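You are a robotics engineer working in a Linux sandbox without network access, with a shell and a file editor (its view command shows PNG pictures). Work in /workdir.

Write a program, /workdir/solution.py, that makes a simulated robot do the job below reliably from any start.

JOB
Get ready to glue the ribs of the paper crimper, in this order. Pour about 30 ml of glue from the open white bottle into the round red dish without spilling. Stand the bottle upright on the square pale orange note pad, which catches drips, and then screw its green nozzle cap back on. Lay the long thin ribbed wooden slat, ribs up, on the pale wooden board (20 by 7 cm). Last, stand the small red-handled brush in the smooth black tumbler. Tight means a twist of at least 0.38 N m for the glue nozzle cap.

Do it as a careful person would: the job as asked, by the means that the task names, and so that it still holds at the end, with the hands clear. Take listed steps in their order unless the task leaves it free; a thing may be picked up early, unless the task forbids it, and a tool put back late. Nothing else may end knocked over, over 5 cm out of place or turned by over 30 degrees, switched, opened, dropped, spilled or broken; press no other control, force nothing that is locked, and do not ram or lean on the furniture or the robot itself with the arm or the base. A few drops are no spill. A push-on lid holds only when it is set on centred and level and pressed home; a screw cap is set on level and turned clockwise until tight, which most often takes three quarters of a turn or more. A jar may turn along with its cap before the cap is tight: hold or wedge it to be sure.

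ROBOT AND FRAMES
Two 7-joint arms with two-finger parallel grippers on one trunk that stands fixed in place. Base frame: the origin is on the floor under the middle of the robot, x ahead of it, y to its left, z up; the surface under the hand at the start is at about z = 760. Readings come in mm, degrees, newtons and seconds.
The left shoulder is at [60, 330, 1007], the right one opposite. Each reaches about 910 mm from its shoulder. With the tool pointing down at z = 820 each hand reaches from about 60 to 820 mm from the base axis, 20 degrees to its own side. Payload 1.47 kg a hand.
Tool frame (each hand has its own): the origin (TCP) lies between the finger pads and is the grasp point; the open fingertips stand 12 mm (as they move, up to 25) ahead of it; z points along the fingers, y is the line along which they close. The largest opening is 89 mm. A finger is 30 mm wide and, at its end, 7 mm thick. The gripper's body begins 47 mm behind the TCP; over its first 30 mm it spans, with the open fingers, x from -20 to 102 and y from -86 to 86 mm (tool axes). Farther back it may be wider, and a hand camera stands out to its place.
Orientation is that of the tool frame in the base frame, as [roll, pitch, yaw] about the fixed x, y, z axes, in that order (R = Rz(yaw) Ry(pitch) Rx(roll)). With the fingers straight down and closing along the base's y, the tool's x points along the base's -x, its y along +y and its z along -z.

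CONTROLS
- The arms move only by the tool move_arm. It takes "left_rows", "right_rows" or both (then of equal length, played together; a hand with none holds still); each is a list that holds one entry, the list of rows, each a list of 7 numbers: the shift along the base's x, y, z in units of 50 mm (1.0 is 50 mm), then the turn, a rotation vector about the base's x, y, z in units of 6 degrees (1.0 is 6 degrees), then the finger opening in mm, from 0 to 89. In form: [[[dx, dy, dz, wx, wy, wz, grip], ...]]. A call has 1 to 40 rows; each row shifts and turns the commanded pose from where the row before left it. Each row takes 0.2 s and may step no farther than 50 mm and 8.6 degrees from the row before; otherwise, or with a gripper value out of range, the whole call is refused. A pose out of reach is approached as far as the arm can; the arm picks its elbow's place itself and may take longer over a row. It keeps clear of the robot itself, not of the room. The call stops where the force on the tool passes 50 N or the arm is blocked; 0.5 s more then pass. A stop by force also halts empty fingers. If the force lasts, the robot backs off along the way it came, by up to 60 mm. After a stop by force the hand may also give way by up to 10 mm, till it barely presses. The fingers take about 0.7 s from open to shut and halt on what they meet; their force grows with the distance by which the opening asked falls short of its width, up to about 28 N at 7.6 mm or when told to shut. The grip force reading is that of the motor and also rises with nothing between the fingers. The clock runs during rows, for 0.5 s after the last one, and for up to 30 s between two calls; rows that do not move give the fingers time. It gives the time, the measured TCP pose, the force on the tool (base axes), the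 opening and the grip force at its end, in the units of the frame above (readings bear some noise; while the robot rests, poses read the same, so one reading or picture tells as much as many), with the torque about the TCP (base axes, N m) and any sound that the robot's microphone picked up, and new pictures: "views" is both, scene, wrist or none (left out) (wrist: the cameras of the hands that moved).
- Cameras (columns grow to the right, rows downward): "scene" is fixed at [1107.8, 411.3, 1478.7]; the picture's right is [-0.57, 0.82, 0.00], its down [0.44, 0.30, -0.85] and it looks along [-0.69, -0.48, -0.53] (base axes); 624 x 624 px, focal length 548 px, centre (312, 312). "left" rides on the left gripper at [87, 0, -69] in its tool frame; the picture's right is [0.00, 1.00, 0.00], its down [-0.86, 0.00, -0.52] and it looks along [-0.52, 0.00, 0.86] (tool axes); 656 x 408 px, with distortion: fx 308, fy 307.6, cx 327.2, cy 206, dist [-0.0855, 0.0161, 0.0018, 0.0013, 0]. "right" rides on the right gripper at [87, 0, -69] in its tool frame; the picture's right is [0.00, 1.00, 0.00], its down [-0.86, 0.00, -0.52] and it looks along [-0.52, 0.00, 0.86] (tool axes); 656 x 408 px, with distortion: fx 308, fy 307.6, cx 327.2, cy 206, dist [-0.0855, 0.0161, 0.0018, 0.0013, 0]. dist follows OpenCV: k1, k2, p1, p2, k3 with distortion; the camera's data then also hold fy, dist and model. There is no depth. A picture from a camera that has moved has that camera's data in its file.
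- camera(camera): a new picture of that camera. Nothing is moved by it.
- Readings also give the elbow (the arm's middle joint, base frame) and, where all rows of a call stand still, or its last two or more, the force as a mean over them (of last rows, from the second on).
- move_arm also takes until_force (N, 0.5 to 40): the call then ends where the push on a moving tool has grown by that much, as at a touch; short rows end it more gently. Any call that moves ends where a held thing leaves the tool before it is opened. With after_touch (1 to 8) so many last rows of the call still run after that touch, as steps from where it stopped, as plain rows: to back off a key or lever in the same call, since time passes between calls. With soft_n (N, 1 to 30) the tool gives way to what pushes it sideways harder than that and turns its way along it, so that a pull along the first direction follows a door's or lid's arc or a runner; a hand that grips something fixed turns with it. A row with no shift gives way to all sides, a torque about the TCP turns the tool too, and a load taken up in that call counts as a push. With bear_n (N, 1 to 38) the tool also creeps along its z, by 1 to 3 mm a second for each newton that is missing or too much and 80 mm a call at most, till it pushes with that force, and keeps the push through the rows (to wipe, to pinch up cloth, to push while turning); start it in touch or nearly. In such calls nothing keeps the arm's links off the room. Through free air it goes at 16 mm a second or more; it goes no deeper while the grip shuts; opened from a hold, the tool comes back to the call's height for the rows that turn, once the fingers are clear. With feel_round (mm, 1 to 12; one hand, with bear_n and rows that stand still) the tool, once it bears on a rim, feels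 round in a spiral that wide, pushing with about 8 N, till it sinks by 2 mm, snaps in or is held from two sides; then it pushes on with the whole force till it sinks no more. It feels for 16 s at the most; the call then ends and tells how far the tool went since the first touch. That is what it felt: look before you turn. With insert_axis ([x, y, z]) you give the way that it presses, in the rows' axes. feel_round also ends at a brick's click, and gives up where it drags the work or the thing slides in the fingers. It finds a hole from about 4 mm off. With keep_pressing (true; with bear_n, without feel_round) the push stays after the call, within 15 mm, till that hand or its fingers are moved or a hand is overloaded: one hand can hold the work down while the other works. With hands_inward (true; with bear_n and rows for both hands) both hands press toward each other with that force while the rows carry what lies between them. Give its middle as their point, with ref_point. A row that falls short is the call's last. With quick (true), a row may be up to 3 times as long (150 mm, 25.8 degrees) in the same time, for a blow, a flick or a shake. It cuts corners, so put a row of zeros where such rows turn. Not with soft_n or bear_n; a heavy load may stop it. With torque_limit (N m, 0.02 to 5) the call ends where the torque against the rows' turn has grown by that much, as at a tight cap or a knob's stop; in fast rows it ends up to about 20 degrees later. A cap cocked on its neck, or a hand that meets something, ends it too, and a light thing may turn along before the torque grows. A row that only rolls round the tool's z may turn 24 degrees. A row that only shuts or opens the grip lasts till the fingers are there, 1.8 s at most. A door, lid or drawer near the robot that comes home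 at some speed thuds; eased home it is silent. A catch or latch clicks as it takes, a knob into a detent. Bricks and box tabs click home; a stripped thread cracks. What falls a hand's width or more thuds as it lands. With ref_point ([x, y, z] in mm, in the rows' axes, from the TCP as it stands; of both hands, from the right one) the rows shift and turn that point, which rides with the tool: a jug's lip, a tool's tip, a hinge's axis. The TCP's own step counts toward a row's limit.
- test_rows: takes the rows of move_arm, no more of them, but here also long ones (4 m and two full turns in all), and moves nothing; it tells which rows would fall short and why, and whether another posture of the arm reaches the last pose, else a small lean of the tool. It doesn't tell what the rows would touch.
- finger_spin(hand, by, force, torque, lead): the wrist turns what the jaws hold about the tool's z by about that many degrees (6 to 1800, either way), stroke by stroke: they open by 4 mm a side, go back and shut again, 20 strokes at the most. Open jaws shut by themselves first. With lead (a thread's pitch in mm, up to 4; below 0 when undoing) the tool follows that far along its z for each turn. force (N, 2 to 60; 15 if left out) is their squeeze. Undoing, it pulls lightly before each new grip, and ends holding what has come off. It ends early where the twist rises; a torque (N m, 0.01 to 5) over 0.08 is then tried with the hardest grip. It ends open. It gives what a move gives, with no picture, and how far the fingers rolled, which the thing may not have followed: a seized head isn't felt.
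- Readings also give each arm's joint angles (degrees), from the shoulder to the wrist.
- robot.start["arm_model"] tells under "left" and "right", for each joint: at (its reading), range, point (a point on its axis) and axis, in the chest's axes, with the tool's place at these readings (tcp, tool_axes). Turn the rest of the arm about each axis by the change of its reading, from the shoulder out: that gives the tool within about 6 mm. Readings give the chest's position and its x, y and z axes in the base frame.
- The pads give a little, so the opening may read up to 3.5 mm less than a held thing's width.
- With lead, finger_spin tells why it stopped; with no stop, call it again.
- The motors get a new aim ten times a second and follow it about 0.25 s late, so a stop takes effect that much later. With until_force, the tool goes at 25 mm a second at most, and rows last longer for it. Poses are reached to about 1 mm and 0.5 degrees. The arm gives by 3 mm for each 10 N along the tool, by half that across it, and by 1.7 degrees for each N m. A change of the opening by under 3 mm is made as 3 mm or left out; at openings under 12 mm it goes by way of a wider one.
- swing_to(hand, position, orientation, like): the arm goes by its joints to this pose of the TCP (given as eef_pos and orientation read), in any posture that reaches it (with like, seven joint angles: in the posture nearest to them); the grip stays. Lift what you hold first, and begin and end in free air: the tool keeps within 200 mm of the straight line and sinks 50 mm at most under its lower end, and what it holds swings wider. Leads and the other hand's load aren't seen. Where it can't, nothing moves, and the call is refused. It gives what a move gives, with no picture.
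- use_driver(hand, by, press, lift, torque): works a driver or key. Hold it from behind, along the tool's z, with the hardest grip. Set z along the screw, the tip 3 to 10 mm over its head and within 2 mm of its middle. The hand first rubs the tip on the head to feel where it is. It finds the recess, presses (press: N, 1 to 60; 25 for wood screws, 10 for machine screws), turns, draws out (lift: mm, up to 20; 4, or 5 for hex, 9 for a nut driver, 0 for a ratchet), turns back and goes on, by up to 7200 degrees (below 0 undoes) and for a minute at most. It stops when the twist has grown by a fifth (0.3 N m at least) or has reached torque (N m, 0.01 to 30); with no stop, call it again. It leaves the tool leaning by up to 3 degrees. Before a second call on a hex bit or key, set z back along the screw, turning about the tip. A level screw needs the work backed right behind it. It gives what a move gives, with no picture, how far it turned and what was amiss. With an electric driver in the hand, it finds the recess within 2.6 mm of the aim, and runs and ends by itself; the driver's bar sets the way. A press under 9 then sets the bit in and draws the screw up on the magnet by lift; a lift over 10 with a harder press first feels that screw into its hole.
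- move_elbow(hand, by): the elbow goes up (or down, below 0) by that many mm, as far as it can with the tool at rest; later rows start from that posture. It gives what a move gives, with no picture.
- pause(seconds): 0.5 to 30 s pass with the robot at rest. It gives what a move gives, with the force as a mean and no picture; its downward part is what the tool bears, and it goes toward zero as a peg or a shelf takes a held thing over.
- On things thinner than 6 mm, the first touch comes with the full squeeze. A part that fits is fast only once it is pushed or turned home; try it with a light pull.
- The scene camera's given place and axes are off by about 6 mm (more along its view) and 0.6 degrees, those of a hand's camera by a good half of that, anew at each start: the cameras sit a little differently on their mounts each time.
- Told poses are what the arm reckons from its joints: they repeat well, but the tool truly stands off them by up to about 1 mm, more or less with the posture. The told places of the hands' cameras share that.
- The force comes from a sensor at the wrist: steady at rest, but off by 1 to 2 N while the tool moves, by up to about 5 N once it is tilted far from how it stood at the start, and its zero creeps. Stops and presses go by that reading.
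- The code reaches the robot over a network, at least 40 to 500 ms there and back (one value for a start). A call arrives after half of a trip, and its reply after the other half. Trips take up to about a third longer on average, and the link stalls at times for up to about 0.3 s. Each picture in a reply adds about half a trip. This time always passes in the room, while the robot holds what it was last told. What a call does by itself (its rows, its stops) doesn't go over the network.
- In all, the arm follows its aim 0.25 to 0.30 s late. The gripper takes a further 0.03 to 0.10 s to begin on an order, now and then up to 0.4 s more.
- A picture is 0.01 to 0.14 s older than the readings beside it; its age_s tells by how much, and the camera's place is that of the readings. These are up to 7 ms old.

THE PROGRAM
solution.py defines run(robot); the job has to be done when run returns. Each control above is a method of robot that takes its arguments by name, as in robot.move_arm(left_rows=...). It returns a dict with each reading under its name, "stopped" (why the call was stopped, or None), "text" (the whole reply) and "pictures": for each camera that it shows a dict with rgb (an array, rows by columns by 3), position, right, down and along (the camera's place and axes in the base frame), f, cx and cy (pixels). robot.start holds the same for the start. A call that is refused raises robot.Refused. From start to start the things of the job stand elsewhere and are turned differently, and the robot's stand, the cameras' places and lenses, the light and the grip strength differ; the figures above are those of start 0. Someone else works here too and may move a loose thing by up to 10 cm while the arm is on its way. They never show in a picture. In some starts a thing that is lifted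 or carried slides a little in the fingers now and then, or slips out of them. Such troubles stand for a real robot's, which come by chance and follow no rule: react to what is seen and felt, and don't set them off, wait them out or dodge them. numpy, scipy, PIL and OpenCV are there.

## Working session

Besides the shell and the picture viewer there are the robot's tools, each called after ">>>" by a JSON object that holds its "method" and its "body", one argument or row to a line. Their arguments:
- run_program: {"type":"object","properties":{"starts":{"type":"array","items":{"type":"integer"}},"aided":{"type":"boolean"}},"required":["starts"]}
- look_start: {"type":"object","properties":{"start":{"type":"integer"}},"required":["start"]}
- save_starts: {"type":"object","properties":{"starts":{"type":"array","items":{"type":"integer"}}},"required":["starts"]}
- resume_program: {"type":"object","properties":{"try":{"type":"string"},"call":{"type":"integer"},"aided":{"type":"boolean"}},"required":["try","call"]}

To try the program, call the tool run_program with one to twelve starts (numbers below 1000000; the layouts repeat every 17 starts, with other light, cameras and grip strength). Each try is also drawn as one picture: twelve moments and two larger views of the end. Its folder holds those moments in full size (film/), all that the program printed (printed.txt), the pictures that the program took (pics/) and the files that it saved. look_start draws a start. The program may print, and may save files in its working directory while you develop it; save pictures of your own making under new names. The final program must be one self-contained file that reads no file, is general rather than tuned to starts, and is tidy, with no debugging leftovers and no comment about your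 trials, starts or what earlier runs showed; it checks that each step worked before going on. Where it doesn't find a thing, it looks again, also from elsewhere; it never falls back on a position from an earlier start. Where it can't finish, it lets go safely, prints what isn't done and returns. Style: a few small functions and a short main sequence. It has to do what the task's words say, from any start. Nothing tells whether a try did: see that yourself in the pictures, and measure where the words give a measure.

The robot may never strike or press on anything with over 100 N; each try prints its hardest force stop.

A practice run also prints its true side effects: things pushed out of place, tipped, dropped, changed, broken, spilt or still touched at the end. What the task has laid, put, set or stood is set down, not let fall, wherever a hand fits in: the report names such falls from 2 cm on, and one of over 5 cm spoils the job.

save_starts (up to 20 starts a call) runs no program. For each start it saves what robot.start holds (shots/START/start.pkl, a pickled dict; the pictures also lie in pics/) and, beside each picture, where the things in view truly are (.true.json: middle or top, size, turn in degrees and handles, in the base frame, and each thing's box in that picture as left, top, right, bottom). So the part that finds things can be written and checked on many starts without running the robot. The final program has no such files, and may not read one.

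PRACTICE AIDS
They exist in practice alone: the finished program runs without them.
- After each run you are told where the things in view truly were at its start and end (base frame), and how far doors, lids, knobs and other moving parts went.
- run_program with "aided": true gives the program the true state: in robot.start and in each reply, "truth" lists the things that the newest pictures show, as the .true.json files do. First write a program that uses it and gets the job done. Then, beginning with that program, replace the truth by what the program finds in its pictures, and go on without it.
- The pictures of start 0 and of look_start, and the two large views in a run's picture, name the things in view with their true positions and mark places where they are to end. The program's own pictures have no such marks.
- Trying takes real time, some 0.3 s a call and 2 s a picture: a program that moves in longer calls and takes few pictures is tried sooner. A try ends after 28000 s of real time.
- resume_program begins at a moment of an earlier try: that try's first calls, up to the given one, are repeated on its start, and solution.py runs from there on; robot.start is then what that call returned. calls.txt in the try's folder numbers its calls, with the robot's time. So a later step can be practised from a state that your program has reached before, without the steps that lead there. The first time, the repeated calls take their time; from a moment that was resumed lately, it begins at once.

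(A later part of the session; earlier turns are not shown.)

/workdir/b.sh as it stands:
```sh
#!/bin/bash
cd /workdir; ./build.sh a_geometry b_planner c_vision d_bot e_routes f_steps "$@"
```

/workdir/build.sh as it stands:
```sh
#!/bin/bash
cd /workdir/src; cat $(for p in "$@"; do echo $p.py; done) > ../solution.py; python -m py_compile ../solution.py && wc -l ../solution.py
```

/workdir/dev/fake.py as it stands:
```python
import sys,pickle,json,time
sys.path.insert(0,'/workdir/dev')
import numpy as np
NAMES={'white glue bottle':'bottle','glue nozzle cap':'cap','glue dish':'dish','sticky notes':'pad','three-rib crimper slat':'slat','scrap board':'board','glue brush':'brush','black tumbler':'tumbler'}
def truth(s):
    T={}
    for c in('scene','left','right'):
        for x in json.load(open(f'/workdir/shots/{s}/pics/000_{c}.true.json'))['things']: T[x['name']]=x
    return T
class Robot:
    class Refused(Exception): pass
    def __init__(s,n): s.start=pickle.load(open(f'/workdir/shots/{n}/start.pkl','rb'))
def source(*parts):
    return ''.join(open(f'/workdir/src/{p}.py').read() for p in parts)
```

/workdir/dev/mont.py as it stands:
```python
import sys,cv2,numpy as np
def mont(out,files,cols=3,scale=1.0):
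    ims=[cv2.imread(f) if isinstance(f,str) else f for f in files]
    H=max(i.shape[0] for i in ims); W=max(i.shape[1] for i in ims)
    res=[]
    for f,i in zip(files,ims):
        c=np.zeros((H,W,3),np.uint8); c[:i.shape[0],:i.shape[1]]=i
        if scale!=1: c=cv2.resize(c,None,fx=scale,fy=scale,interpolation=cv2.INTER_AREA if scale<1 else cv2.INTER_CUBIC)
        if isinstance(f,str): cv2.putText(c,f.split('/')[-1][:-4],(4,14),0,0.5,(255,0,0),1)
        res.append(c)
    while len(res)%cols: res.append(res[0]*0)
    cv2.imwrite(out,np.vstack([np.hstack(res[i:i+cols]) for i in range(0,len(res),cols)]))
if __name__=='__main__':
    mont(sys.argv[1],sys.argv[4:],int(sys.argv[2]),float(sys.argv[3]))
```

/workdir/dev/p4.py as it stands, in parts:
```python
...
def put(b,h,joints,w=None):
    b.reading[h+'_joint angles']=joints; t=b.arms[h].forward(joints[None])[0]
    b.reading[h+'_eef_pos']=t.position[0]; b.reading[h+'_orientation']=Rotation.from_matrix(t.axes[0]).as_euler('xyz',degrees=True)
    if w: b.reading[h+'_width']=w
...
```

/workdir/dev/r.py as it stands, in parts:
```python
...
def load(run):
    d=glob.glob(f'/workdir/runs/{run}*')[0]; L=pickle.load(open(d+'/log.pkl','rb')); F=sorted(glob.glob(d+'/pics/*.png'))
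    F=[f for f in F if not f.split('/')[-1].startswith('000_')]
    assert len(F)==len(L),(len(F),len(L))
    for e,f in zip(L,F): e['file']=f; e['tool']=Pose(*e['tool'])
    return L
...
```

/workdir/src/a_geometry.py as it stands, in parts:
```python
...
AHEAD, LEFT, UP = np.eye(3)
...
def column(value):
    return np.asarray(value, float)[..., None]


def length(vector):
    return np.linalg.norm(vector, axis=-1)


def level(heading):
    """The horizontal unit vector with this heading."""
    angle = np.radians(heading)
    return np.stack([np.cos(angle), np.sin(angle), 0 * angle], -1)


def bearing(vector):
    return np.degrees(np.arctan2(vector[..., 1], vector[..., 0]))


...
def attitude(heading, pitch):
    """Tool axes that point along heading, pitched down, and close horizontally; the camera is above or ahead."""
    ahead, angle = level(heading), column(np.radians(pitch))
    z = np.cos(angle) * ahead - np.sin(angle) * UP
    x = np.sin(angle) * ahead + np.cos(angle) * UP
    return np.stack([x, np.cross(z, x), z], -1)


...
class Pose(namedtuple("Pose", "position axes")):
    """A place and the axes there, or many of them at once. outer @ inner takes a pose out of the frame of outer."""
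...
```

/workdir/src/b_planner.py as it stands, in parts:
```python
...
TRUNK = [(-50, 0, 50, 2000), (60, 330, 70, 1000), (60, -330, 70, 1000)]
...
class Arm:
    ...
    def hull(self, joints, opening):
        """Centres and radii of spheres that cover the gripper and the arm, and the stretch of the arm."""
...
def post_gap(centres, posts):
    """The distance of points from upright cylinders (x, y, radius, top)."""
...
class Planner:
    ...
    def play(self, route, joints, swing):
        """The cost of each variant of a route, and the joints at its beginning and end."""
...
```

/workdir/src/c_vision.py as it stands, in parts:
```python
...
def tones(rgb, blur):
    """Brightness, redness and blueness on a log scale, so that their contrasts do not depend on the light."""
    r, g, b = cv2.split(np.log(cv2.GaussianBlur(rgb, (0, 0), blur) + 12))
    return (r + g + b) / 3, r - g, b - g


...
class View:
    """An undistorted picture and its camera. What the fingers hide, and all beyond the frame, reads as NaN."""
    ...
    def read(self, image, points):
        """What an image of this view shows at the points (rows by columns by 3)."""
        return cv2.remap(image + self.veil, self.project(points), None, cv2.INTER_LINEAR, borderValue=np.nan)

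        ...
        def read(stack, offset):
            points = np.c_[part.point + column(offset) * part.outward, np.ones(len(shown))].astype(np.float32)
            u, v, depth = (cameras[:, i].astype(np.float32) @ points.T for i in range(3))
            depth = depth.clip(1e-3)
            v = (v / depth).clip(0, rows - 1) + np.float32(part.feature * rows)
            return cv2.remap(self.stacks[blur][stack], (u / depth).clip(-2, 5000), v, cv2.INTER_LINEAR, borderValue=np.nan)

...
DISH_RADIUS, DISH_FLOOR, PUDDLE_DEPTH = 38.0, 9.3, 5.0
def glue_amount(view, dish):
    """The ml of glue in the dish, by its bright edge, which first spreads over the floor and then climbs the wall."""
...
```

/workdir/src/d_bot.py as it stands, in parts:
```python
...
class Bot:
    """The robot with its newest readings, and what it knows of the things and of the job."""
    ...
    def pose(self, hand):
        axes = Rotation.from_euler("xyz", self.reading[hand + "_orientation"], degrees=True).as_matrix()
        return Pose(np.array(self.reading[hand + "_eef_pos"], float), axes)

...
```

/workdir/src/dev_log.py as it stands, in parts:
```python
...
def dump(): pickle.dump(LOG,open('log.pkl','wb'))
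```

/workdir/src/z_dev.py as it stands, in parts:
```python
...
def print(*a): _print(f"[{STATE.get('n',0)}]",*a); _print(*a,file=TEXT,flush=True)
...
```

View /workdir/my/m.png

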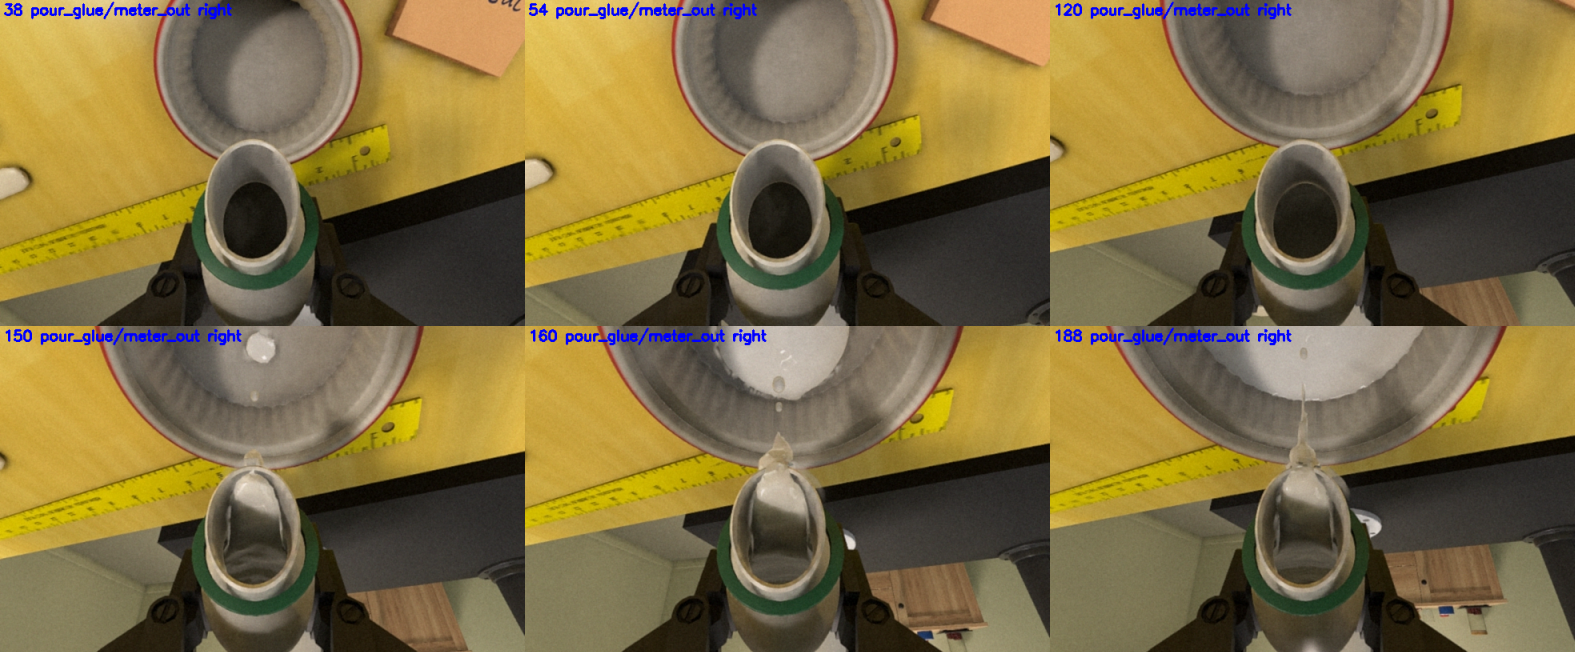

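```bash
cd /workdir/dev && export OMP_NUM_THREADS=1 OPENBLAS_NUM_THREADS=1 && cat > g5.py <<'EOF'
from r import *
import os
runs=[os.path.basename(os.path.dirname(p)) for p in sorted(glob.glob('/workdir/runs/*/log.pkl'))]
out={}
for run in runs:
    try: L=load(run)
    except Exception as e: continue
    E=[e for e in L if 'meter_out' in e['tag'] and e['fits']]
    if len(E)<10: continue
    rows=[]
    for e in E:
        v=View(cam.load(e['file'][:-4]),e['position']); dish=Pose(*e['fits'][-1][2])
        way = np.arange(6, DISH_RADIUS + 16, 0.2)
        radius, depth = np.minimum(way, DISH_RADIUS), PUDDLE_DEPTH + (way - DISH_RADIUS).clip(0)
        around = level(bearing(dish.position - v.position) + np.r_[-50:-13, 14:51])
        shore = dish.position + column(DISH_FLOOR + depth) * UP + radius[:, None] * around[:, None]
        T=tones(v.rgb,0.7)
        rows.append(dict(n=e['n'],a=glue_amount(v,dish),light=v.read(T[0],shore),red=v.read(T[1],shore),blue=v.read(T[2],shore)))
    out[run]=rows
    print(run,len(rows),flush=True)
pickle.dump(out,open('g5.pkl','wb'))
EOF
python g5.py
```

```text
008_start0 97
017_start204 31
017_start205 79
017_start206 61
017_start207 73
029_start208 76
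029_start210 71
029_start212 56
029_start213 62
```

```bash
cd /workdir/dev && cat > g6.py <<'EOF'
import pickle,numpy as np,cv2,warnings
warnings.simplefilter('ignore')
from mont import mont
D=pickle.load(open('g5.pkl','rb'))
ims=[]
for run,rows in D.items():
    prof=np.array([np.nanmedian(r['light'],0) for r in rows])
    im=((np.nan_to_num(prof,nan=3)-4.0)/1.6*255).clip(0,255).astype(np.uint8)
    im=cv2.cvtColor(cv2.resize(im,(480,360),interpolation=cv2.INTER_NEAREST),cv2.COLOR_GRAY2BGR)
    cv2.putText(im,run,(4,14),0,0.5,(255,0,0),1); ims.append(im)
    print(run)
    s=''
    for r in rows[::max(1,len(rows)//24)]+rows[-1:]:
        L=r['light']; drop=np.nan_to_num(L[:,:-10]-L[:,10:]); st=np.median(drop.max(1))
        mid=np.nanmedian(L[:,:70]-rows[0]['light'][:,:70])
        s+=f" {r['a']:.0f}/{st:.2f}/{mid:+.2f}"
    print(s)
mont('/workdir/my/m.png',ims,3,1)
EOF
python g6.py
```

```text
008_start0
 5/0.14/+0.00 0/0.09/+0.03 0/0.08/-0.06 0/0.08/+0.12 0/0.09/-0.06 0/0.10/+0.05 0/0.09/-0.00 0/0.09/+0.06 0/0.09/+0.02 0/0.09/+0.06 0/0.09/-0.05 0/0.10/+0.07 0/0.09/+0.04 0/0.09/+0.06 0/0.09/+0.01 0/0.09/-0.02 1/0.10/+0.08 3/0.34/+0.26 6/0.43/+0.33 11/0.48/+0.22 20/0.37/+0.27 21/0.39/+0.29 23/0.38/+0.22 24/0.34/+0.31 31/0.37/+0.31 31/0.37/+0.31
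017_start204
 0/0.08/+0.00 0/0.08/+0.00 0/0.08/-0.07 0/0.08/-0.06 0/0.08/-0.03 0/0.08/-0.09 0/0.08/-0.02 0/0.09/-0.06 0/0.08/+0.02 0/0.09/-0.01 0/0.08/+0.00 0/0.08/-0.04 0/0.09/+0.02 0/0.08/-0.08 11/0.10/+0.02 2/0.41/-0.08 4/0.41/+0.18 8/0.42/+0.22 13/0.42/+0.25 19/0.43/+0.20 21/0.38/+0.25 22/0.38/+0.26 22/0.37/+0.27 23/0.37/+0.24 24/0.38/+0.24 24/0.37/+0.17 24/0.36/+0.21 25/0.36/+0.28 28/0.35/+0.21 29/0.35/+0.28 31/0.34/+0.22 31/0.34/+0.22
017_start205
 8/0.13/+0.00 8/0.13/+0.13 8/0.14/+0.08 8/0.15/+0.02 14/0.14/+0.03 19/0.15/+0.05 20/0.16/+0.08 15/0.14/+0.16 15/0.16/+0.08 15/0.15/+0.04 9/0.14/+0.00 14/0.15/+0.07 14/0.15/+0.11 10/0.13/+0.12 14/0.15/+0.11 19/0.14/+0.07 14/0.15/+0.06 19/0.15/+0.05 18/0.18/+0.07 18/0.16/+0.12 1/0.33/+0.08 8/0.37/+0.39 20/0.39/+0.33 22/0.39/+0.43 22/0.39/+0.34 26/0.34/+0.38 32/0.38/+0.36 32/0.38/+0.36
017_start206
 0/0.10/+0.00 14/0.10/+0.06 6/0.10/-0.06 18/0.11/-0.02 18/0.11/-0.11 19/0.11/-0.11 18/0.11/-0.02 0/0.10/-0.02 14/0.11/-0.14 15/0.10/-0.09 17/0.10/-0.03 14/0.11/-0.03 19/0.12/-0.08 16/0.10/-0.06 15/0.11/-0.12 18/0.11/+0.01 19/0.12/-0.16 17/0.12/-0.01 19/0.13/-0.09 17/0.13/-0.10 19/0.14/-0.05 18/0.17/-0.14 5/0.33/+0.14 9/0.51/+0.21 18/0.35/+0.15 22/0.41/+0.22 23/0.42/+0.12 22/0.40/+0.10 24/0.37/+0.18 27/0.35/+0.22 32/0.38/+0.15 32/0.38/+0.15
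017_start207
 12/0.11/+0.00 12/0.12/-0.05 13/0.11/+0.00 14/0.12/-0.05 11/0.11/+0.01 15/0.12/-0.05 14/0.12/-0.09 15/0.12/-0.07 11/0.11/+0.02 15/0.12/-0.02 12/0.11/-0.08 13/0.12/-0.03 14/0.13/-0.08 15/0.13/-0.08 14/0.13/-0.02 15/0.13/-0.02 18/0.13/-0.01 14/0.13/-0.06 4/0.38/+0.21 13/0.49/+0.23 21/0.42/+0.25 22/0.43/+0.18 23/0.46/+0.21 25/0.45/+0.21 31/0.42/+0.21 31/0.42/+0.21
029_start208
 9/0.11/+0.00 9/0.12/+0.06 9/0.12/+0.03 11/0.12/-0.00 10/0.12/+0.01 7/0.11/+0.06 11/0.11/+0.01 12/0.12/+0.02 11/0.11/+0.07 10/0.13/+0.02 11/0.12/+0.05 13/0.13/-0.01 11/0.13/-0.01 11/0.13/-0.02 13/0.13/+0.06 12/0.11/-0.00 12/0.12/+0.01 13/0.13/+0.07 13/0.13/+0.12 3/0.35/+0.26 10/0.52/+0.32 21/0.43/+0.36 22/0.42/+0.29 22/0.44/+0.26 25/0.42/+0.32 31/0.40/+0.26 31/0.40/+0.26
029_start210
 13/0.13/+0.00 16/0.12/-0.03 16/0.12/-0.12 18/0.12/-0.07 17/0.11/-0.01 13/0.13/-0.00 15/0.11/-0.01 16/0.12/-0.02 12/0.11/+0.03 7/0.11/-0.02 8/0.11/-0.05 8/0.11/-0.02 7/0.10/-0.06 7/0.10/-0.12 8/0.12/-0.10 16/0.12/-0.12 16/0.11/-0.08 15/0.11/-0.06 6/0.10/-0.03 8/0.11/-0.07 7/0.11/-0.07 7/0.11/-0.08 7/0.11/-0.06 6/0.10/-0.10 6/0.11/-0.17 7/0.11/-0.17 2/0.16/-0.07 4/0.49/+0.09 11/0.41/+0.02 20/0.42/+0.09 21/0.39/+0.04 22/0.37/+0.04 22/0.40/+0.01 23/0.36/-0.05 27/0.37/+0.01 32/0.38/-0.07 32/0.38/-0.07
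029_start212
 9/0.10/+0.00 0/0.10/-0.05 10/0.10/-0.03 11/0.11/-0.01 11/0.11/-0.11 8/0.10/-0.04 11/0.11/-0.00 12/0.11/-0.04 8/0.10/-0.08 11/0.11/-0.02 9/0.11/+0.01 11/0.11/-0.03 8/0.10/-0.05 11/0.11/-0.12 12/0.12/+0.02 11/0.11/+0.03 11/0.12/-0.05 10/0.12/-0.03 12/0.11/-0.01 8/0.11/+0.05 2/0.41/-0.06 6/0.39/+0.20 14/0.50/+0.23 22/0.37/+0.23 24/0.35/+0.22 23/0.38/+0.21 24/0.36/+0.22 29/0.35/+0.21 31/0.36/+0.23
029_start213
 0/0.08/+0.00 0/0.09/-0.04 0/0.10/+0.01 19/0.12/-0.01 18/0.10/+0.00 18/0.12/-0.08 18/0.11/-0.01 19/0.12/-0.02 16/0.12/+0.04 17/0.13/-0.02 17/0.12/+0.01 17/0.13/-0.02 15/0.13/+0.01 15/0.13/-0.03 17/0.13/-0.11 18/0.13/+0.02 16/0.14/-0.07 3/0.12/-0.10 14/0.15/-0.11 9/0.14/-0.20 16/0.14/-0.21 2/0.22/-0.17 6/0.50/+0.05 13/0.44/+0.15 20/0.49/-0.04 22/0.47/+0.12 22/0.46/+0.17 22/0.45/+0.25 22/0.42/+0.06 27/0.44/+0.15 30/0.44/+0.14 30/0.46/+0.20
```

View /workdir/my/m.png

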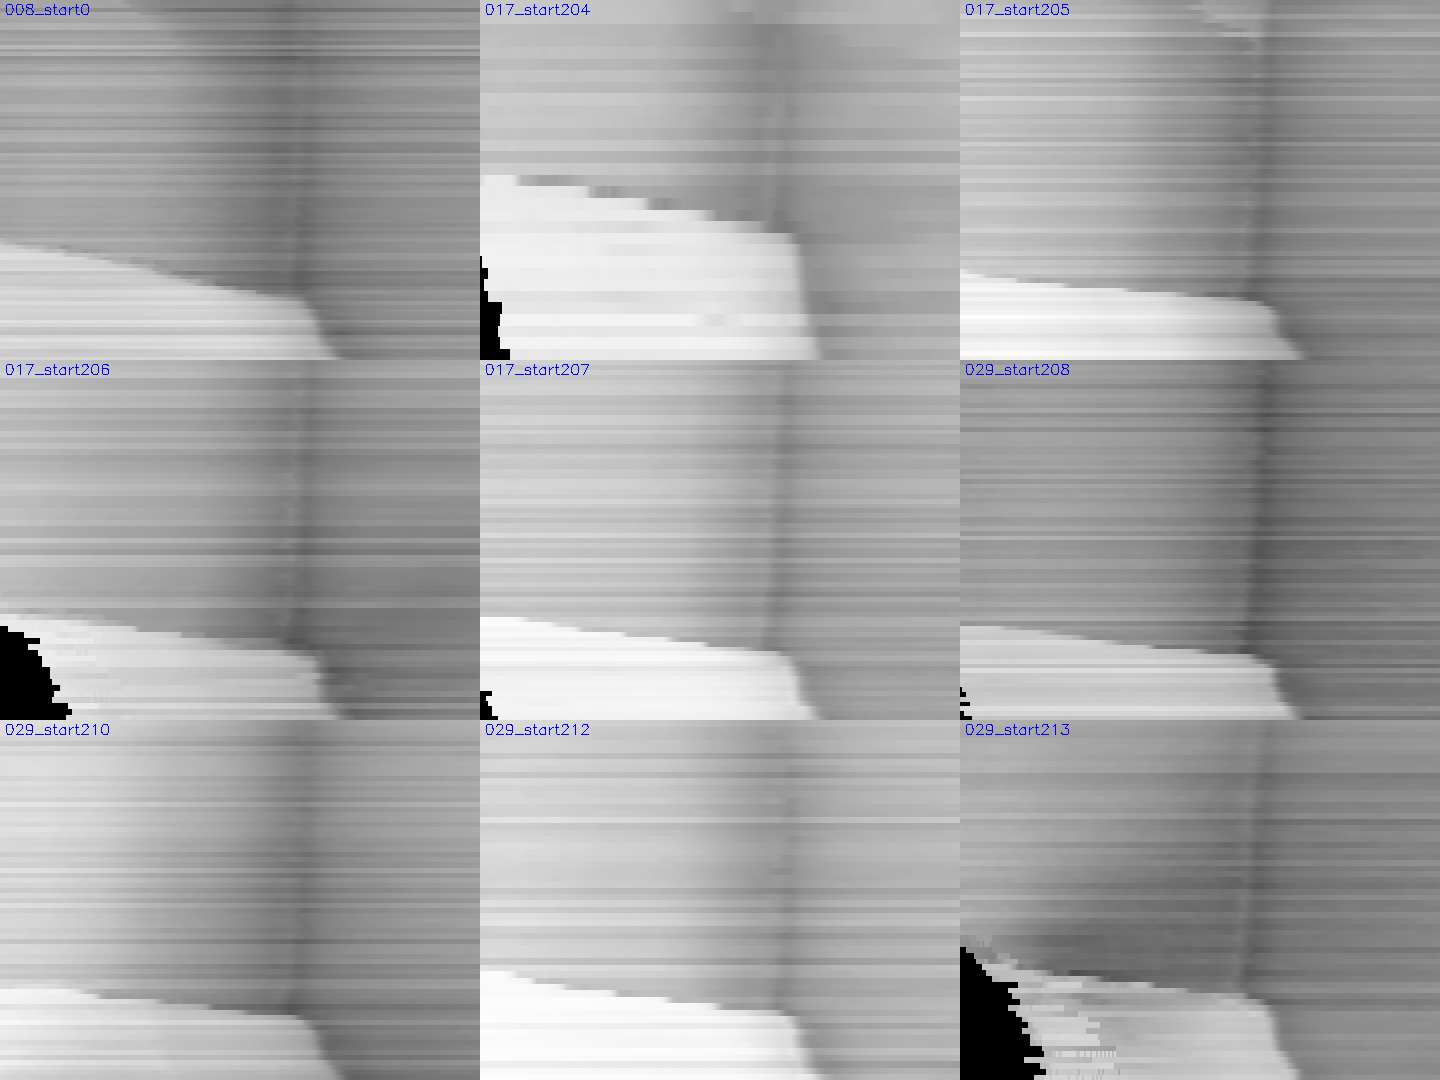

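```bash
cd /workdir && cat > src/x5.py <<'EOF'
def run(robot):
    bot=Bot(robot); STATE['bot']=bot
    _print(robot.start['text'])
    hand='right'
    p=bot.pose(hand); _print(p.heading)
    goal=Pose(np.array([348,133,760+150+56.]),attitude(30,30))
    for k in range(2):
        bot.play(hand,[goal],step=25,turn=6); _print(bot.reading['text'])
EOF
./b.sh z_dev x5
```

```text
1407 ../solution.py
```

>>> {"method": "resume_program", "body": {
  "try": "029_start208",
  "call": 194,
  "aided": true
}}

```text
start 208: the program ran to its end; ended at 239 s after 2 calls; force stops 0; side effects: none; picture: runs/030_start208/film.png
truly, at the start (base frame, mm): white glue bottle middle [524.0, 4.0, 823.0], turned -23.0 degrees; glue dish middle [346.0, 260.0, 783.0], turned -112.0 degrees; sticky notes middle [348.0, 133.0, 765.0], turned -125.0 degrees; three-rib crimper slat middle [641.0, -245.0, 762.0], turned -90.0 degrees; scrap board middle [508.0, -302.0, 766.0], turned 61.0 degrees; glue brush middle [323.0, -260.0, 765.0], turned 93.0 degrees; black tumbler middle [731.0, 127.0, 823.0], turned -14.0 degrees; glue nozzle cap middle [410.0, -50.0, 783.0], turned 90.0 degrees; stapler arm middle [535.0, 272.0, 801.0], turned to -0.0 degrees (shut 0.0, open 9.0)
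truly, at the end (base frame, mm): white glue bottle middle [355.0, 289.0, 830.0], turned -20.0 degrees; glue dish middle [346.0, 260.0, 783.0], turned -112.0 degrees; sticky notes middle [348.0, 133.0, 765.0], turned -125.0 degrees; three-rib crimper slat middle [641.0, -245.0, 762.0], turned -90.0 degrees; scrap board middle [508.0, -302.0, 766.0], turned 61.0 degrees; glue brush middle [323.0, -260.0, 765.0], turned 93.0 degrees; black tumbler middle [731.0, 127.0, 823.0], turned -14.0 degrees; stapler arm middle [535.0, 272.0, 801.0], turned to -0.0 degrees (shut 0.0, open 9.0); glue stick cap middle [430.0, 480.0, 842.0], turned 90.0 degrees; stapler middle [535.0, 270.0, 776.0], turned 98.0 degrees; glue stick middle [430.0, 480.0, 804.0], turned 90.0 degrees; bone folder middle [340.0, 530.0, 763.0], turned 90.0 degrees; binder clip handle middle [611.0, 361.0, 779.0], turned to -0.0 degrees (shut 0.0, open 42.0); binder clip middle [614.0, 362.0, 767.0], turned 110.0 degrees; eraser middle [640.0, 220.0, 766.0], turned 120.0 degrees; glue nozzle cap middle [410.0, -50.0, 783.0], turned 90.0 degrees
truly, parts that move: stapler arm turns from 0 (shut) to 9 (open) degrees: -0 at the start, -0 to -0 on the way, -0 at the end; binder clip handle turns from 0 (shut) to 42 (open) degrees: -0 at the start, -0 to -0 on the way, -0 at the end; binder clip handle turns from 0 (shut) to 42 (open) degrees: -0 at the start, -0 to -0 on the way, -0 at the end; left glasses arm turns from 0 (shut) to 72 (open) degrees: 0 at the start, 0 to 0 on the way, 0 at the end; spring clamp arm turns from 0 (shut) to 36 (open) degrees: -0 at the start, -0 to -0 on the way, -0 at the end; binder clip handle turns from 0 (shut) to 42 (open) degrees: -0 at the start, -0 to -0 on the way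, -0 at the end
gles: [47.6, -56.6, -43.3, 119.9, -36.5, 104.6, 9.4]
left_elbow: [-64.0, 518.9, 1199.8]
right_eef_pos: [337.3, 262.9, 961.3]
right_orientation: [-179.5, -60.2, -20.3]
right_contact_force: [0.1, -0.4, -0.8]
right_torque: [0.09, 0.03, 0.1]
right_width: 39.6
right_grip_force: 27.5
right_joint angles: [74.6, 48.6, 16.2, 63.4, -68.1, 95.8, 117.8]
right_elbow: [112.9, -81.9, 1163.0]
right hand out of reach, approached as far as the arm can: row 1 (row 1: the arm would meet the other arm; short by 14.0 mm and 5.0 degrees)
right joints allow a turn about the tool's z of: [60.0, -290.0]
chest position: [0.1, 0.1, 1007.1]
chest axes: [[1.0, 0.0, 0.0], [0.0, 1.0, 0.0], [0.0, 0.0, 1.0]]
-19.86611455304933
time: 237.6
left_eef_pos: [329.7, 500.0, 1100.4]
left_orientation: [-179.9, -0.1, -0.1]
left_contact_force: [0.1, -0.4, -0.3]
left_torque: [0.05, 0.02, 0.01]
left_width: 88.8
left_grip_force: 0.1
left_joint angles: [47.6, -56.6, -43.3, 119.9, -36.5, 104.6, 9.4]
left_elbow: [-64.0, 518.9, 1199.8]
right_eef_pos: [337.8, 262.0, 961.5]
right_orientation: [-179.3, -60.2, -19.9]
right_contact_force: [-0.2, -0.3, 0.1]
right_torque: [0.09, 0.02, 0.11]
right_width: 88.5
right_grip_force: 0.1
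right_joint angles: [74.4, 47.9, 16.3, 64.7, -68.3, 95.2, 118.0]
right_elbow: [113.0, -84.1, 1165.9]
right hand out of reach, approached as far as the arm can: row 1 (row 1: the arm would meet the other arm; short by 14.0 mm and 6.0 degrees)
right joints allow a turn about the tool's z of: [60.0, -290.0]
chest position: [0.1, 0.1, 1007.1]
chest axes: [[1.0, 0.0, 0.0], [0.0, 1.0, 0.0], [0.0, 0.0, 1.0]]
heard: thud
time: 238.6
left_eef_pos: [329.7, 500.0, 1100.4]
left_orientation: [-179.9, -0.1, -0.1]
left_contact_force: [0.2, -0.2, -0.2]
left_torque: [0.02, 0.04, 0.02]
left_width: 88.8
left_grip_force: 0.1
left_joint angles: [47.6, -56.6, -43.3, 119.9, -36.5, 104.6, 9.4]
left_elbow: [-64.0, 518.9, 1199.8]
right_eef_pos: [337.8, 262.0, 961.4]
right_orientation: [-179.3, -60.2, -19.9]
right_contact_force: [0.2, -0.3, 0.0]
right_torque: [0.08, 0.04, 0.09]
right_width: 88.5
right_grip_force: 0.0
right_joint angles: [74.4, 47.9, 16.3, 64.7, -68.3, 95.2, 118.0]
right_elbow: [113.0, -84.1, 1165.9]
right hand out of reach, approached as far as the arm can: row 1 (row 1: the arm would meet the other arm; short by 14.0 mm and 5.0 degrees)
right joints allow a turn about the tool's z of: [60.0, -290.0]
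chest position: [0.1, 0.1, 1007.1]
chest axes: [[1.0, 0.0, 0.0], [0.0, 1.0, 0.0], [0.0, 0.0, 1.0]]
```

```bash
cd /workdir/dev && cat > p9.py <<'EOF'
from p4 import *
b=Bot(Robot(4))
put(b,'left',np.array([47.6, -56.6, -43.3, 119.9, -36.5, 104.6, 9.4])); put(b,'right',np.array([74.6, 48.6, 16.2, 63.4, -68.1, 95.8, 117.8]),39.6)
cl,rl=b.hull('left'); cr,rr=b.hull('right')
d=length(cr[:,None]-cl)-rr[:,None]-rl
i,j=np.unravel_index(d.argmin(),d.shape); print(d.min(),i-len(cr),j-len(cl),cr[i],cl[j])
for k in range(-16,0): print(k,cr[k].round(),rr[k],'to shoulder',(length(cr[k]-[60,330,1007])-rr[k]).round(),'post',(post_gap(cr[k],TRUNK)-rr[k]).round(),d[k].min().round())
print(b.arms['left'].points.round(),b.arms['left'].axes.round(2))
EOF
python p9.py; cd ..; grep -l "would meet" runs/*/log.txt runs/*/printed.txt | head -20
```

```text
41.55294233592832 -12 -1 [ 121.64217049  340.13532378 1093.12367178] [  -7.56059494  404.08486406 1073.05477228]
-16 [ 280.  283. 1080.] 16.0 to shoulder 221.0 post 158.0 140.0
-15 [ 249.  294. 1079.] 16.0 to shoulder 190.0 post 130.0 143.0
-14 [ 183.  318. 1056.] 43.0 to shoulder 90.0 post 34.0 105.0
-13 [ 152.  329. 1075.] 42.0 to shoulder 72.0 post 36.0 72.0
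-12 [ 122.  340. 1093.] 42.0 to shoulder 64.0 post 51.0 42.0
-11 [ 130.  265. 1115.] 48.0 to shoulder 96.0 post 69.0 90.0
-10 [ 167.  284. 1165.] 46.0 to shoulder 150.0 post 125.0 123.0
-9 [ 167.  228. 1185.] 42.0 to shoulder 190.0 post 159.0 169.0
-8 [ 153.  164. 1187.] 45.0 to shoulder 217.0 post 166.0 203.0
-7 [ 130.   97. 1177.] 46.0 to shoulder 251.0 post 109.0 245.0
-6 [ 130.   40. 1198.] 48.0 to shoulder 306.0 post 87.0 298.0
-5 [ 130.  -16. 1219.] 52.0 to shoulder 360.0 post 79.0 351.0
-4 [ 113.  -82. 1163.] 55.0 to shoulder 389.0 post 78.0 392.0
-3 [ 177.  -87. 1149.] 50.0 to shoulder 406.0 post 143.0 418.0
-2 [ 100. -185. 1139.] 58.0 to shoulder 475.0 post 103.0 483.0
-1 [  84. -243. 1086.] 62.0 to shoulder 517.0 post 27.0 530.0
[[  60.  330. 1007.]
 [  60.  330. 1007.]
 [   6.  382. 1290.]
 [  47.  351. 1304.]
 [ 318.  148. 1397.]
 [ 318.  148. 1397.]
 [ 378.  102. 1300.]] [[ 0.    0.   -1.  ]
 [ 0.69  0.72  0.  ]
 [ 0.18 -0.18 -0.97]
 [ 0.61  0.79 -0.03]
 [-0.79  0.61 -0.05]
 [ 0.61  0.8   0.  ]
 [-0.   -0.    1.  ]]
runs/030_start208/printed.txt
```

View /workdir/runs/029_start208/film.png

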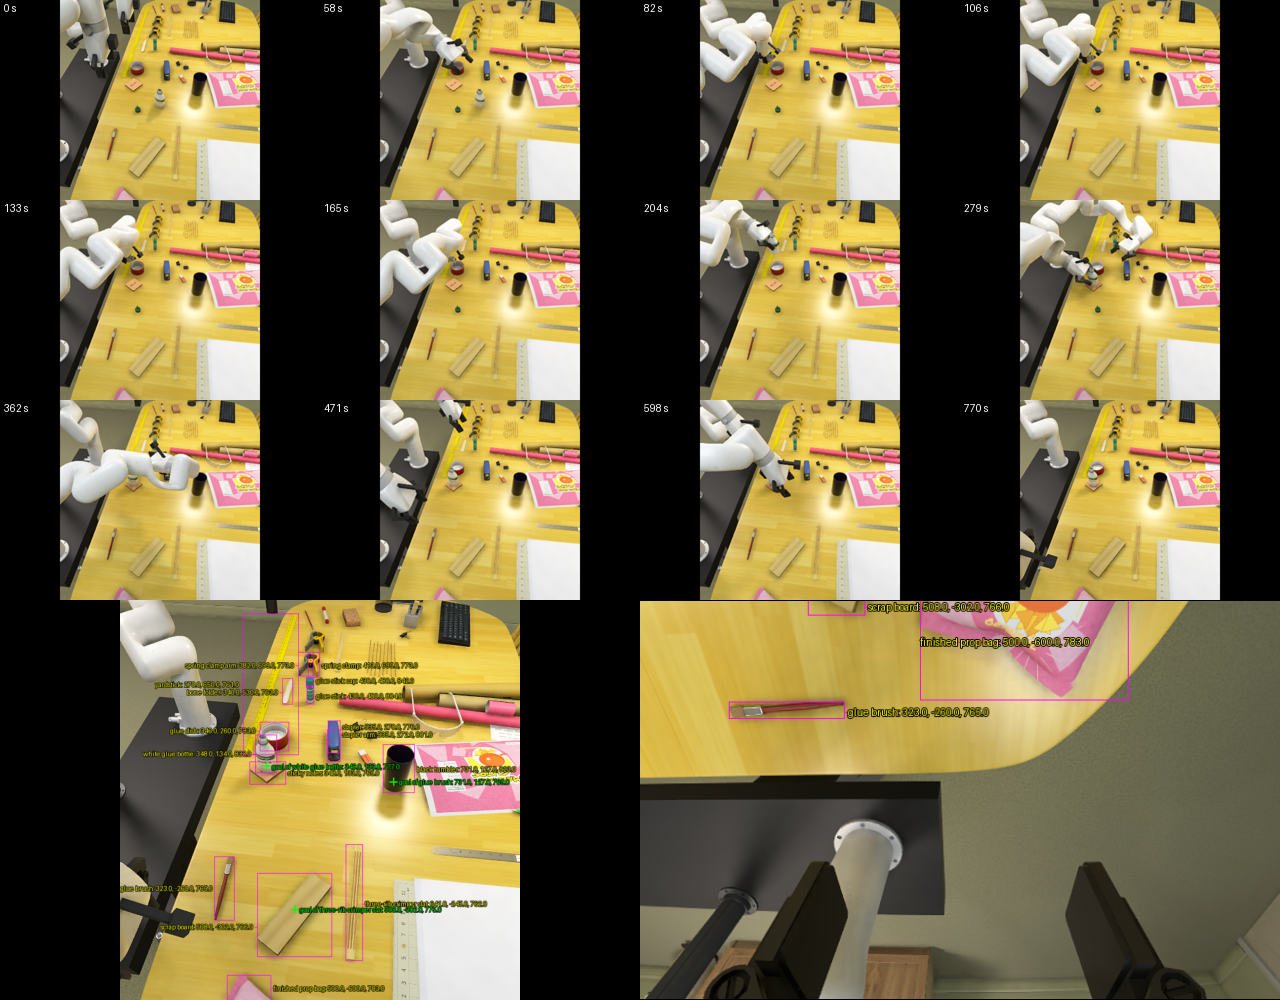

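```bash
cd /workdir/runs && for d in 017_* 029_start21*; do echo $d; grep "set_cap_on" $d/log.txt | cut -c1-170 | sed 's/screw_cap.set_cap_on//'; done
```

```text
017_start204
[160 t= 222.3] /regard cap score 0.55/34 moved [-0.4, 0.5, -0.7] [0.0, 0.0, 0.0] err [-0.1, 1.0, -0.9] yaw -0 tilt 0/0
[160 t= 222.3] /regard cap score 0.52/35 moved [-1.2, 0.0, -0.6] [-0.0, 4.0, -0.0] err [0.3, 0.2, -0.9] yaw -0 tilt 4/0
[160 t= 222.3]  bottle score 0.50/48 moved [1.9, -1.2, 0.0] [0.0, 0.0, 0.0] err [-0.3, 1.6, -0.0] yaw 1 tilt 0/0
[162 t= 223.4] /regard cap score 0.54/34 moved [0.4, -0.2, 0.6] [0.0, 0.0, 0.0] err [0.7, 1.2, 0.1] yaw 0 tilt 0/0
[162 t= 223.4] /regard cap score 0.54/34 moved [-0.2, 0.5, -0.1] [0.0, -1.0, -0.0] err [0.4, 2.2, -0.6] yaw 0 tilt 1/0
[162 t= 223.4]  bottle score 0.47/48 moved [-0.4, 0.2, 0.0] [0.0, 0.0, 0.0] err [-0.4, 1.1, -0.0] yaw 1 tilt 0/0
[164 t= 227.0] /play left [423.6, 137.1, 913.2] [-180.0, -0.1, -70.1] F [0.1, -0.5, 0.3] T [0.02, 0.05, 0.01] w 29.3 the force on the tool changed by
017_start205
[256 t= 303.3] /regard cap score 0.46/35 moved [0.6, 0.1, 1.3] [0.0, 0.0, 0.0] err [-0.4, -0.2, 0.9] yaw 0 tilt 0/0
[256 t= 303.3] /regard cap score 0.47/35 moved [-0.9, 0.1, -0.0] [0.0, -1.0, -0.0] err [-0.4, -2.2, -0.4] yaw 0 tilt 1/0
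[256 t= 303.3]  bottle score 0.53/48 moved [-1.4, 0.9, 0.0] [0.0, 0.0, 0.0] err [-1.5, -0.4, 0.0] yaw 2 tilt 0/0
[258 t= 304.8] /regard cap score 0.47/35 moved [-0.6, -0.1, -0.5] [0.0, 0.0, 0.0] err [-0.5, 0.6, 0.4] yaw -0 tilt 0/0
[258 t= 304.8] /regard cap score 0.47/35 moved [-0.3, -0.2, 0.1] [-0.0, 1.0, 0.0] err [-0.3, 1.1, 1.0] yaw -0 tilt 1/0
[258 t= 304.8]  bottle score 0.53/48 moved [1.2, -0.4, 0.0] [0.0, 0.0, 0.0] err [-1.0, 0.8, 0.0] yaw 2 tilt 0/0
[260 t= 308.7] /play right [357.5, 26.5, 912.6] [180.0, 0.0, 84.3] F [0.2, -0.2, 0.7] T [-0.1, 0.03, 0.01] w 29.2 the force on the tool changed by
017_start206
[220 t= 260.9] /regard cap score 0.55/34 moved [-0.2, -0.5, 3.6] [0.0, 0.0, 0.0] err [-0.6, 0.8, -0.2] yaw -0 tilt 0/0
[220 t= 260.9] /regard cap score 0.54/34 moved [0.2, -0.3, 3.3] [-0.0, -1.0, 0.0] err [-0.8, 1.0, -0.5] yaw -0 tilt 1/0
[220 t= 260.9]  bottle score 0.50/48 moved [1.3, -0.9, 0.0] [0.0, 0.0, 0.0] err [-0.5, 0.3, 0.0] yaw -0 tilt 0/0
[222 t= 262.2] /regard cap score 0.55/34 moved [0.1, -0.6, 0.5] [0.0, 0.0, 0.0] err [-0.1, 0.4, 0.9] yaw 0 tilt 0/0
[222 t= 262.2] /regard cap score 0.56/35 moved [0.4, -0.3, 0.3] [-0.0, -1.0, 0.0] err [-0.4, 0.7, 0.8] yaw 0 tilt 1/0
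[222 t= 262.2]  bottle score 0.47/48 moved [-0.4, -0.0, 0.0] [0.0, 0.0, 0.0] err [-0.4, -0.2, 0.0] yaw -0 tilt 0/0
[224 t= 265.9] /play left [354.0, -150.1, 909.8] [-180.0, 0.0, -82.4] F [-0.4, 0.2, 1.0] T [-0.09, 0.0, 0.0] w 29.2 the force on the tool changed by
017_start207
[244 t= 277.1] /regard cap score 0.54/35 moved [0.2, 0.7, 1.7] [0.0, 0.0, 0.0] err [0.7, 0.4, 0.8] yaw -0 tilt 0/1
[244 t= 277.1] /regard cap score 0.53/35 moved [-0.3, -0.0, 0.9] [-0.0, -0.0, -0.0] err [0.3, -0.4, 0.0] yaw -0 tilt 0/1
[244 t= 277.1]  bottle score 0.52/48 moved [2.4, 0.6, 0.0] [0.0, 0.0, 0.0] err [0.6, -0.2, -0.0] yaw 2 tilt 0/0
[246 t= 278.6] /regard cap score 0.52/35 moved [-0.2, -0.1, 0.3] [0.0, 0.0, 0.0] err [0.9, 0.7, 1.1] yaw 0 tilt 0/0
[246 t= 278.6] /regard cap score 0.52/35 moved [0.1, 0.4, 0.8] [0.0, 1.0, 0.0] err [1.3, 1.3, 1.5] yaw 0 tilt 1/0
[246 t= 278.6]  bottle score 0.51/48 moved [-0.7, 0.3, 0.0] [0.0, 0.0, 0.0] err [-0.0, -0.5, -0.0] yaw 2 tilt 0/0
[248 t= 282.3] /play right [453.4, 168.1, 912.3] [179.8, 0.1, 58.9] F [0.2, -0.2, 1.2] T [0.04, -0.05, 0.02] w 29.6 the force on the tool changed by
029_start210
[240 t= 266.6] /regard cap score 0.51/34 moved [-0.3, 1.1, -0.2] [0.0, 0.0, 0.0] err [-1.1, -1.3, -1.4] yaw -0 tilt 1/1
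[240 t= 266.6] /regard cap score 0.50/34 moved [-0.6, 1.0, -0.6] [-0.0, -0.0, -0.0] err [-1.2, -1.5, -1.8] yaw -0 tilt 1/1
[240 t= 266.6]  bottle score 0.50/48 moved [0.2, -0.8, 0.0] [0.0, 0.0, 0.0] err [0.1, -0.5, -0.0] yaw -2 tilt 0/0
[242 t= 267.7] /regard cap score 0.50/34 moved [1.2, 0.3, 1.1] [0.0, 0.0, 0.0] err [0.2, 0.5, -0.1] yaw 0 tilt 1/0
[242 t= 267.7] /regard cap score 0.51/34 moved [0.9, 0.3, 0.6] [0.0, -0.0, 0.0] err [-0.1, 0.3, -0.6] yaw 0 tilt 0/0
[242 t= 267.7]  bottle score 0.47/48 moved [0.6, -0.1, 0.0] [0.0, 0.0, 0.0] err [0.4, 0.0, -0.0] yaw -2 tilt 0/0
[244 t= 270.2] /play right [263.4, -17.8, 921.8] [180.0, 0.0, 71.4] F [0.7, -0.6, -0.3] T [0.11, 0.09, 0.01] w 29.7 the force on the tool changed by
[245 t= 271.8] /play right [264.2, -17.1, 921.4] [180.0, -0.2, 71.4] F [-0.3, -1.4, 6.5] T [0.05, 0.13, 0.0] w 29.7 
[246 t= 275.7] /play right [263.4, -19.4, 912.3] [-179.4, -0.5, 71.5] F [0.3, -0.5, 0.3] T [0.05, 0.03, -0.01] w 29.7 it sank and bears again, or is h
029_start211
029_start212
[210 t= 297.4] /regard cap score 0.44/35 moved [-0.0, -0.3, 0.3] [0.0, 0.0, 0.0] err [-0.6, 0.3, -0.8] yaw 0 tilt 0/0
[210 t= 297.4] /regard cap score 0.45/35 moved [-0.2, -1.0, 0.9] [0.0, 2.0, 0.0] err [0.1, -0.3, -0.2] yaw 0 tilt 2/0
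[210 t= 297.4]  bottle score 0.50/48 moved [1.9, 0.0, 0.0] [0.0, 0.0, 0.0] err [0.0, 0.7, 0.0] yaw 5 tilt 0/0
[212 t= 299.0] /regard cap score 0.42/35 moved [0.2, -0.3, 0.6] [0.0, 0.0, 0.0] err [0.4, -0.1, -0.3] yaw 0 tilt 0/0
[212 t= 299.0] /regard cap score 0.42/35 moved [-0.1, -0.1, 0.4] [-0.0, 0.0, 0.0] err [0.2, 0.1, -0.6] yaw 0 tilt 0/0
[212 t= 299.0]  bottle score 0.50/48 moved [-0.7, -0.1, 0.0] [0.0, 0.0, 0.0] err [0.6, 0.3, 0.0] yaw 5 tilt 0/0
[214 t= 303.0] /play left [309.0, 88.0, 912.4] [180.0, 0.2, -39.4] F [-0.1, 0.2, 0.3] T [0.03, 0.06, 0.02] w 29.4 the force on the tool changed by
029_start213
[222 t= 345.1] /regard cap score 0.52/34 moved [0.3, -0.3, 1.3] [0.0, 0.0, 0.0] err [0.5, -0.0, 1.2] yaw 0 tilt 0/1
[222 t= 345.1] /regard cap score 0.52/34 moved [1.2, -0.8, 2.3] [0.0, 0.0, 0.0] err [1.0, -1.0, 2.2] yaw 0 tilt 0/1
[222 t= 345.1]  bottle score 0.51/48 moved [2.0, 0.2, 0.0] [0.0, 0.0, 0.0] err [0.8, 0.7, -0.0] yaw -3 tilt 0/0
[224 t= 346.7] /regard cap score 0.53/34 moved [0.5, -0.4, 0.3] [0.0, 0.0, 0.0] err [0.5, -0.0, 0.5] yaw 0 tilt 0/0
[224 t= 346.7] /regard cap score 0.52/34 moved [-0.3, -0.2, -0.1] [-0.0, 3.0, 0.0] err [0.8, 0.0, 0.0] yaw 0 tilt 3/0
[224 t= 346.7]  bottle score 0.46/48 moved [-0.4, -0.3, 0.0] [0.0, 0.0, 0.0] err [1.2, 0.4, -0.0] yaw -3 tilt 0/0
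[226 t= 350.7] /play left [265.0, -60.9, 912.4] [179.9, 0.0, -65.3] F [-0.4, -0.1, 1.0] T [0.05, 0.0, 0.0] w 29.3 the force on the tool changed by
```

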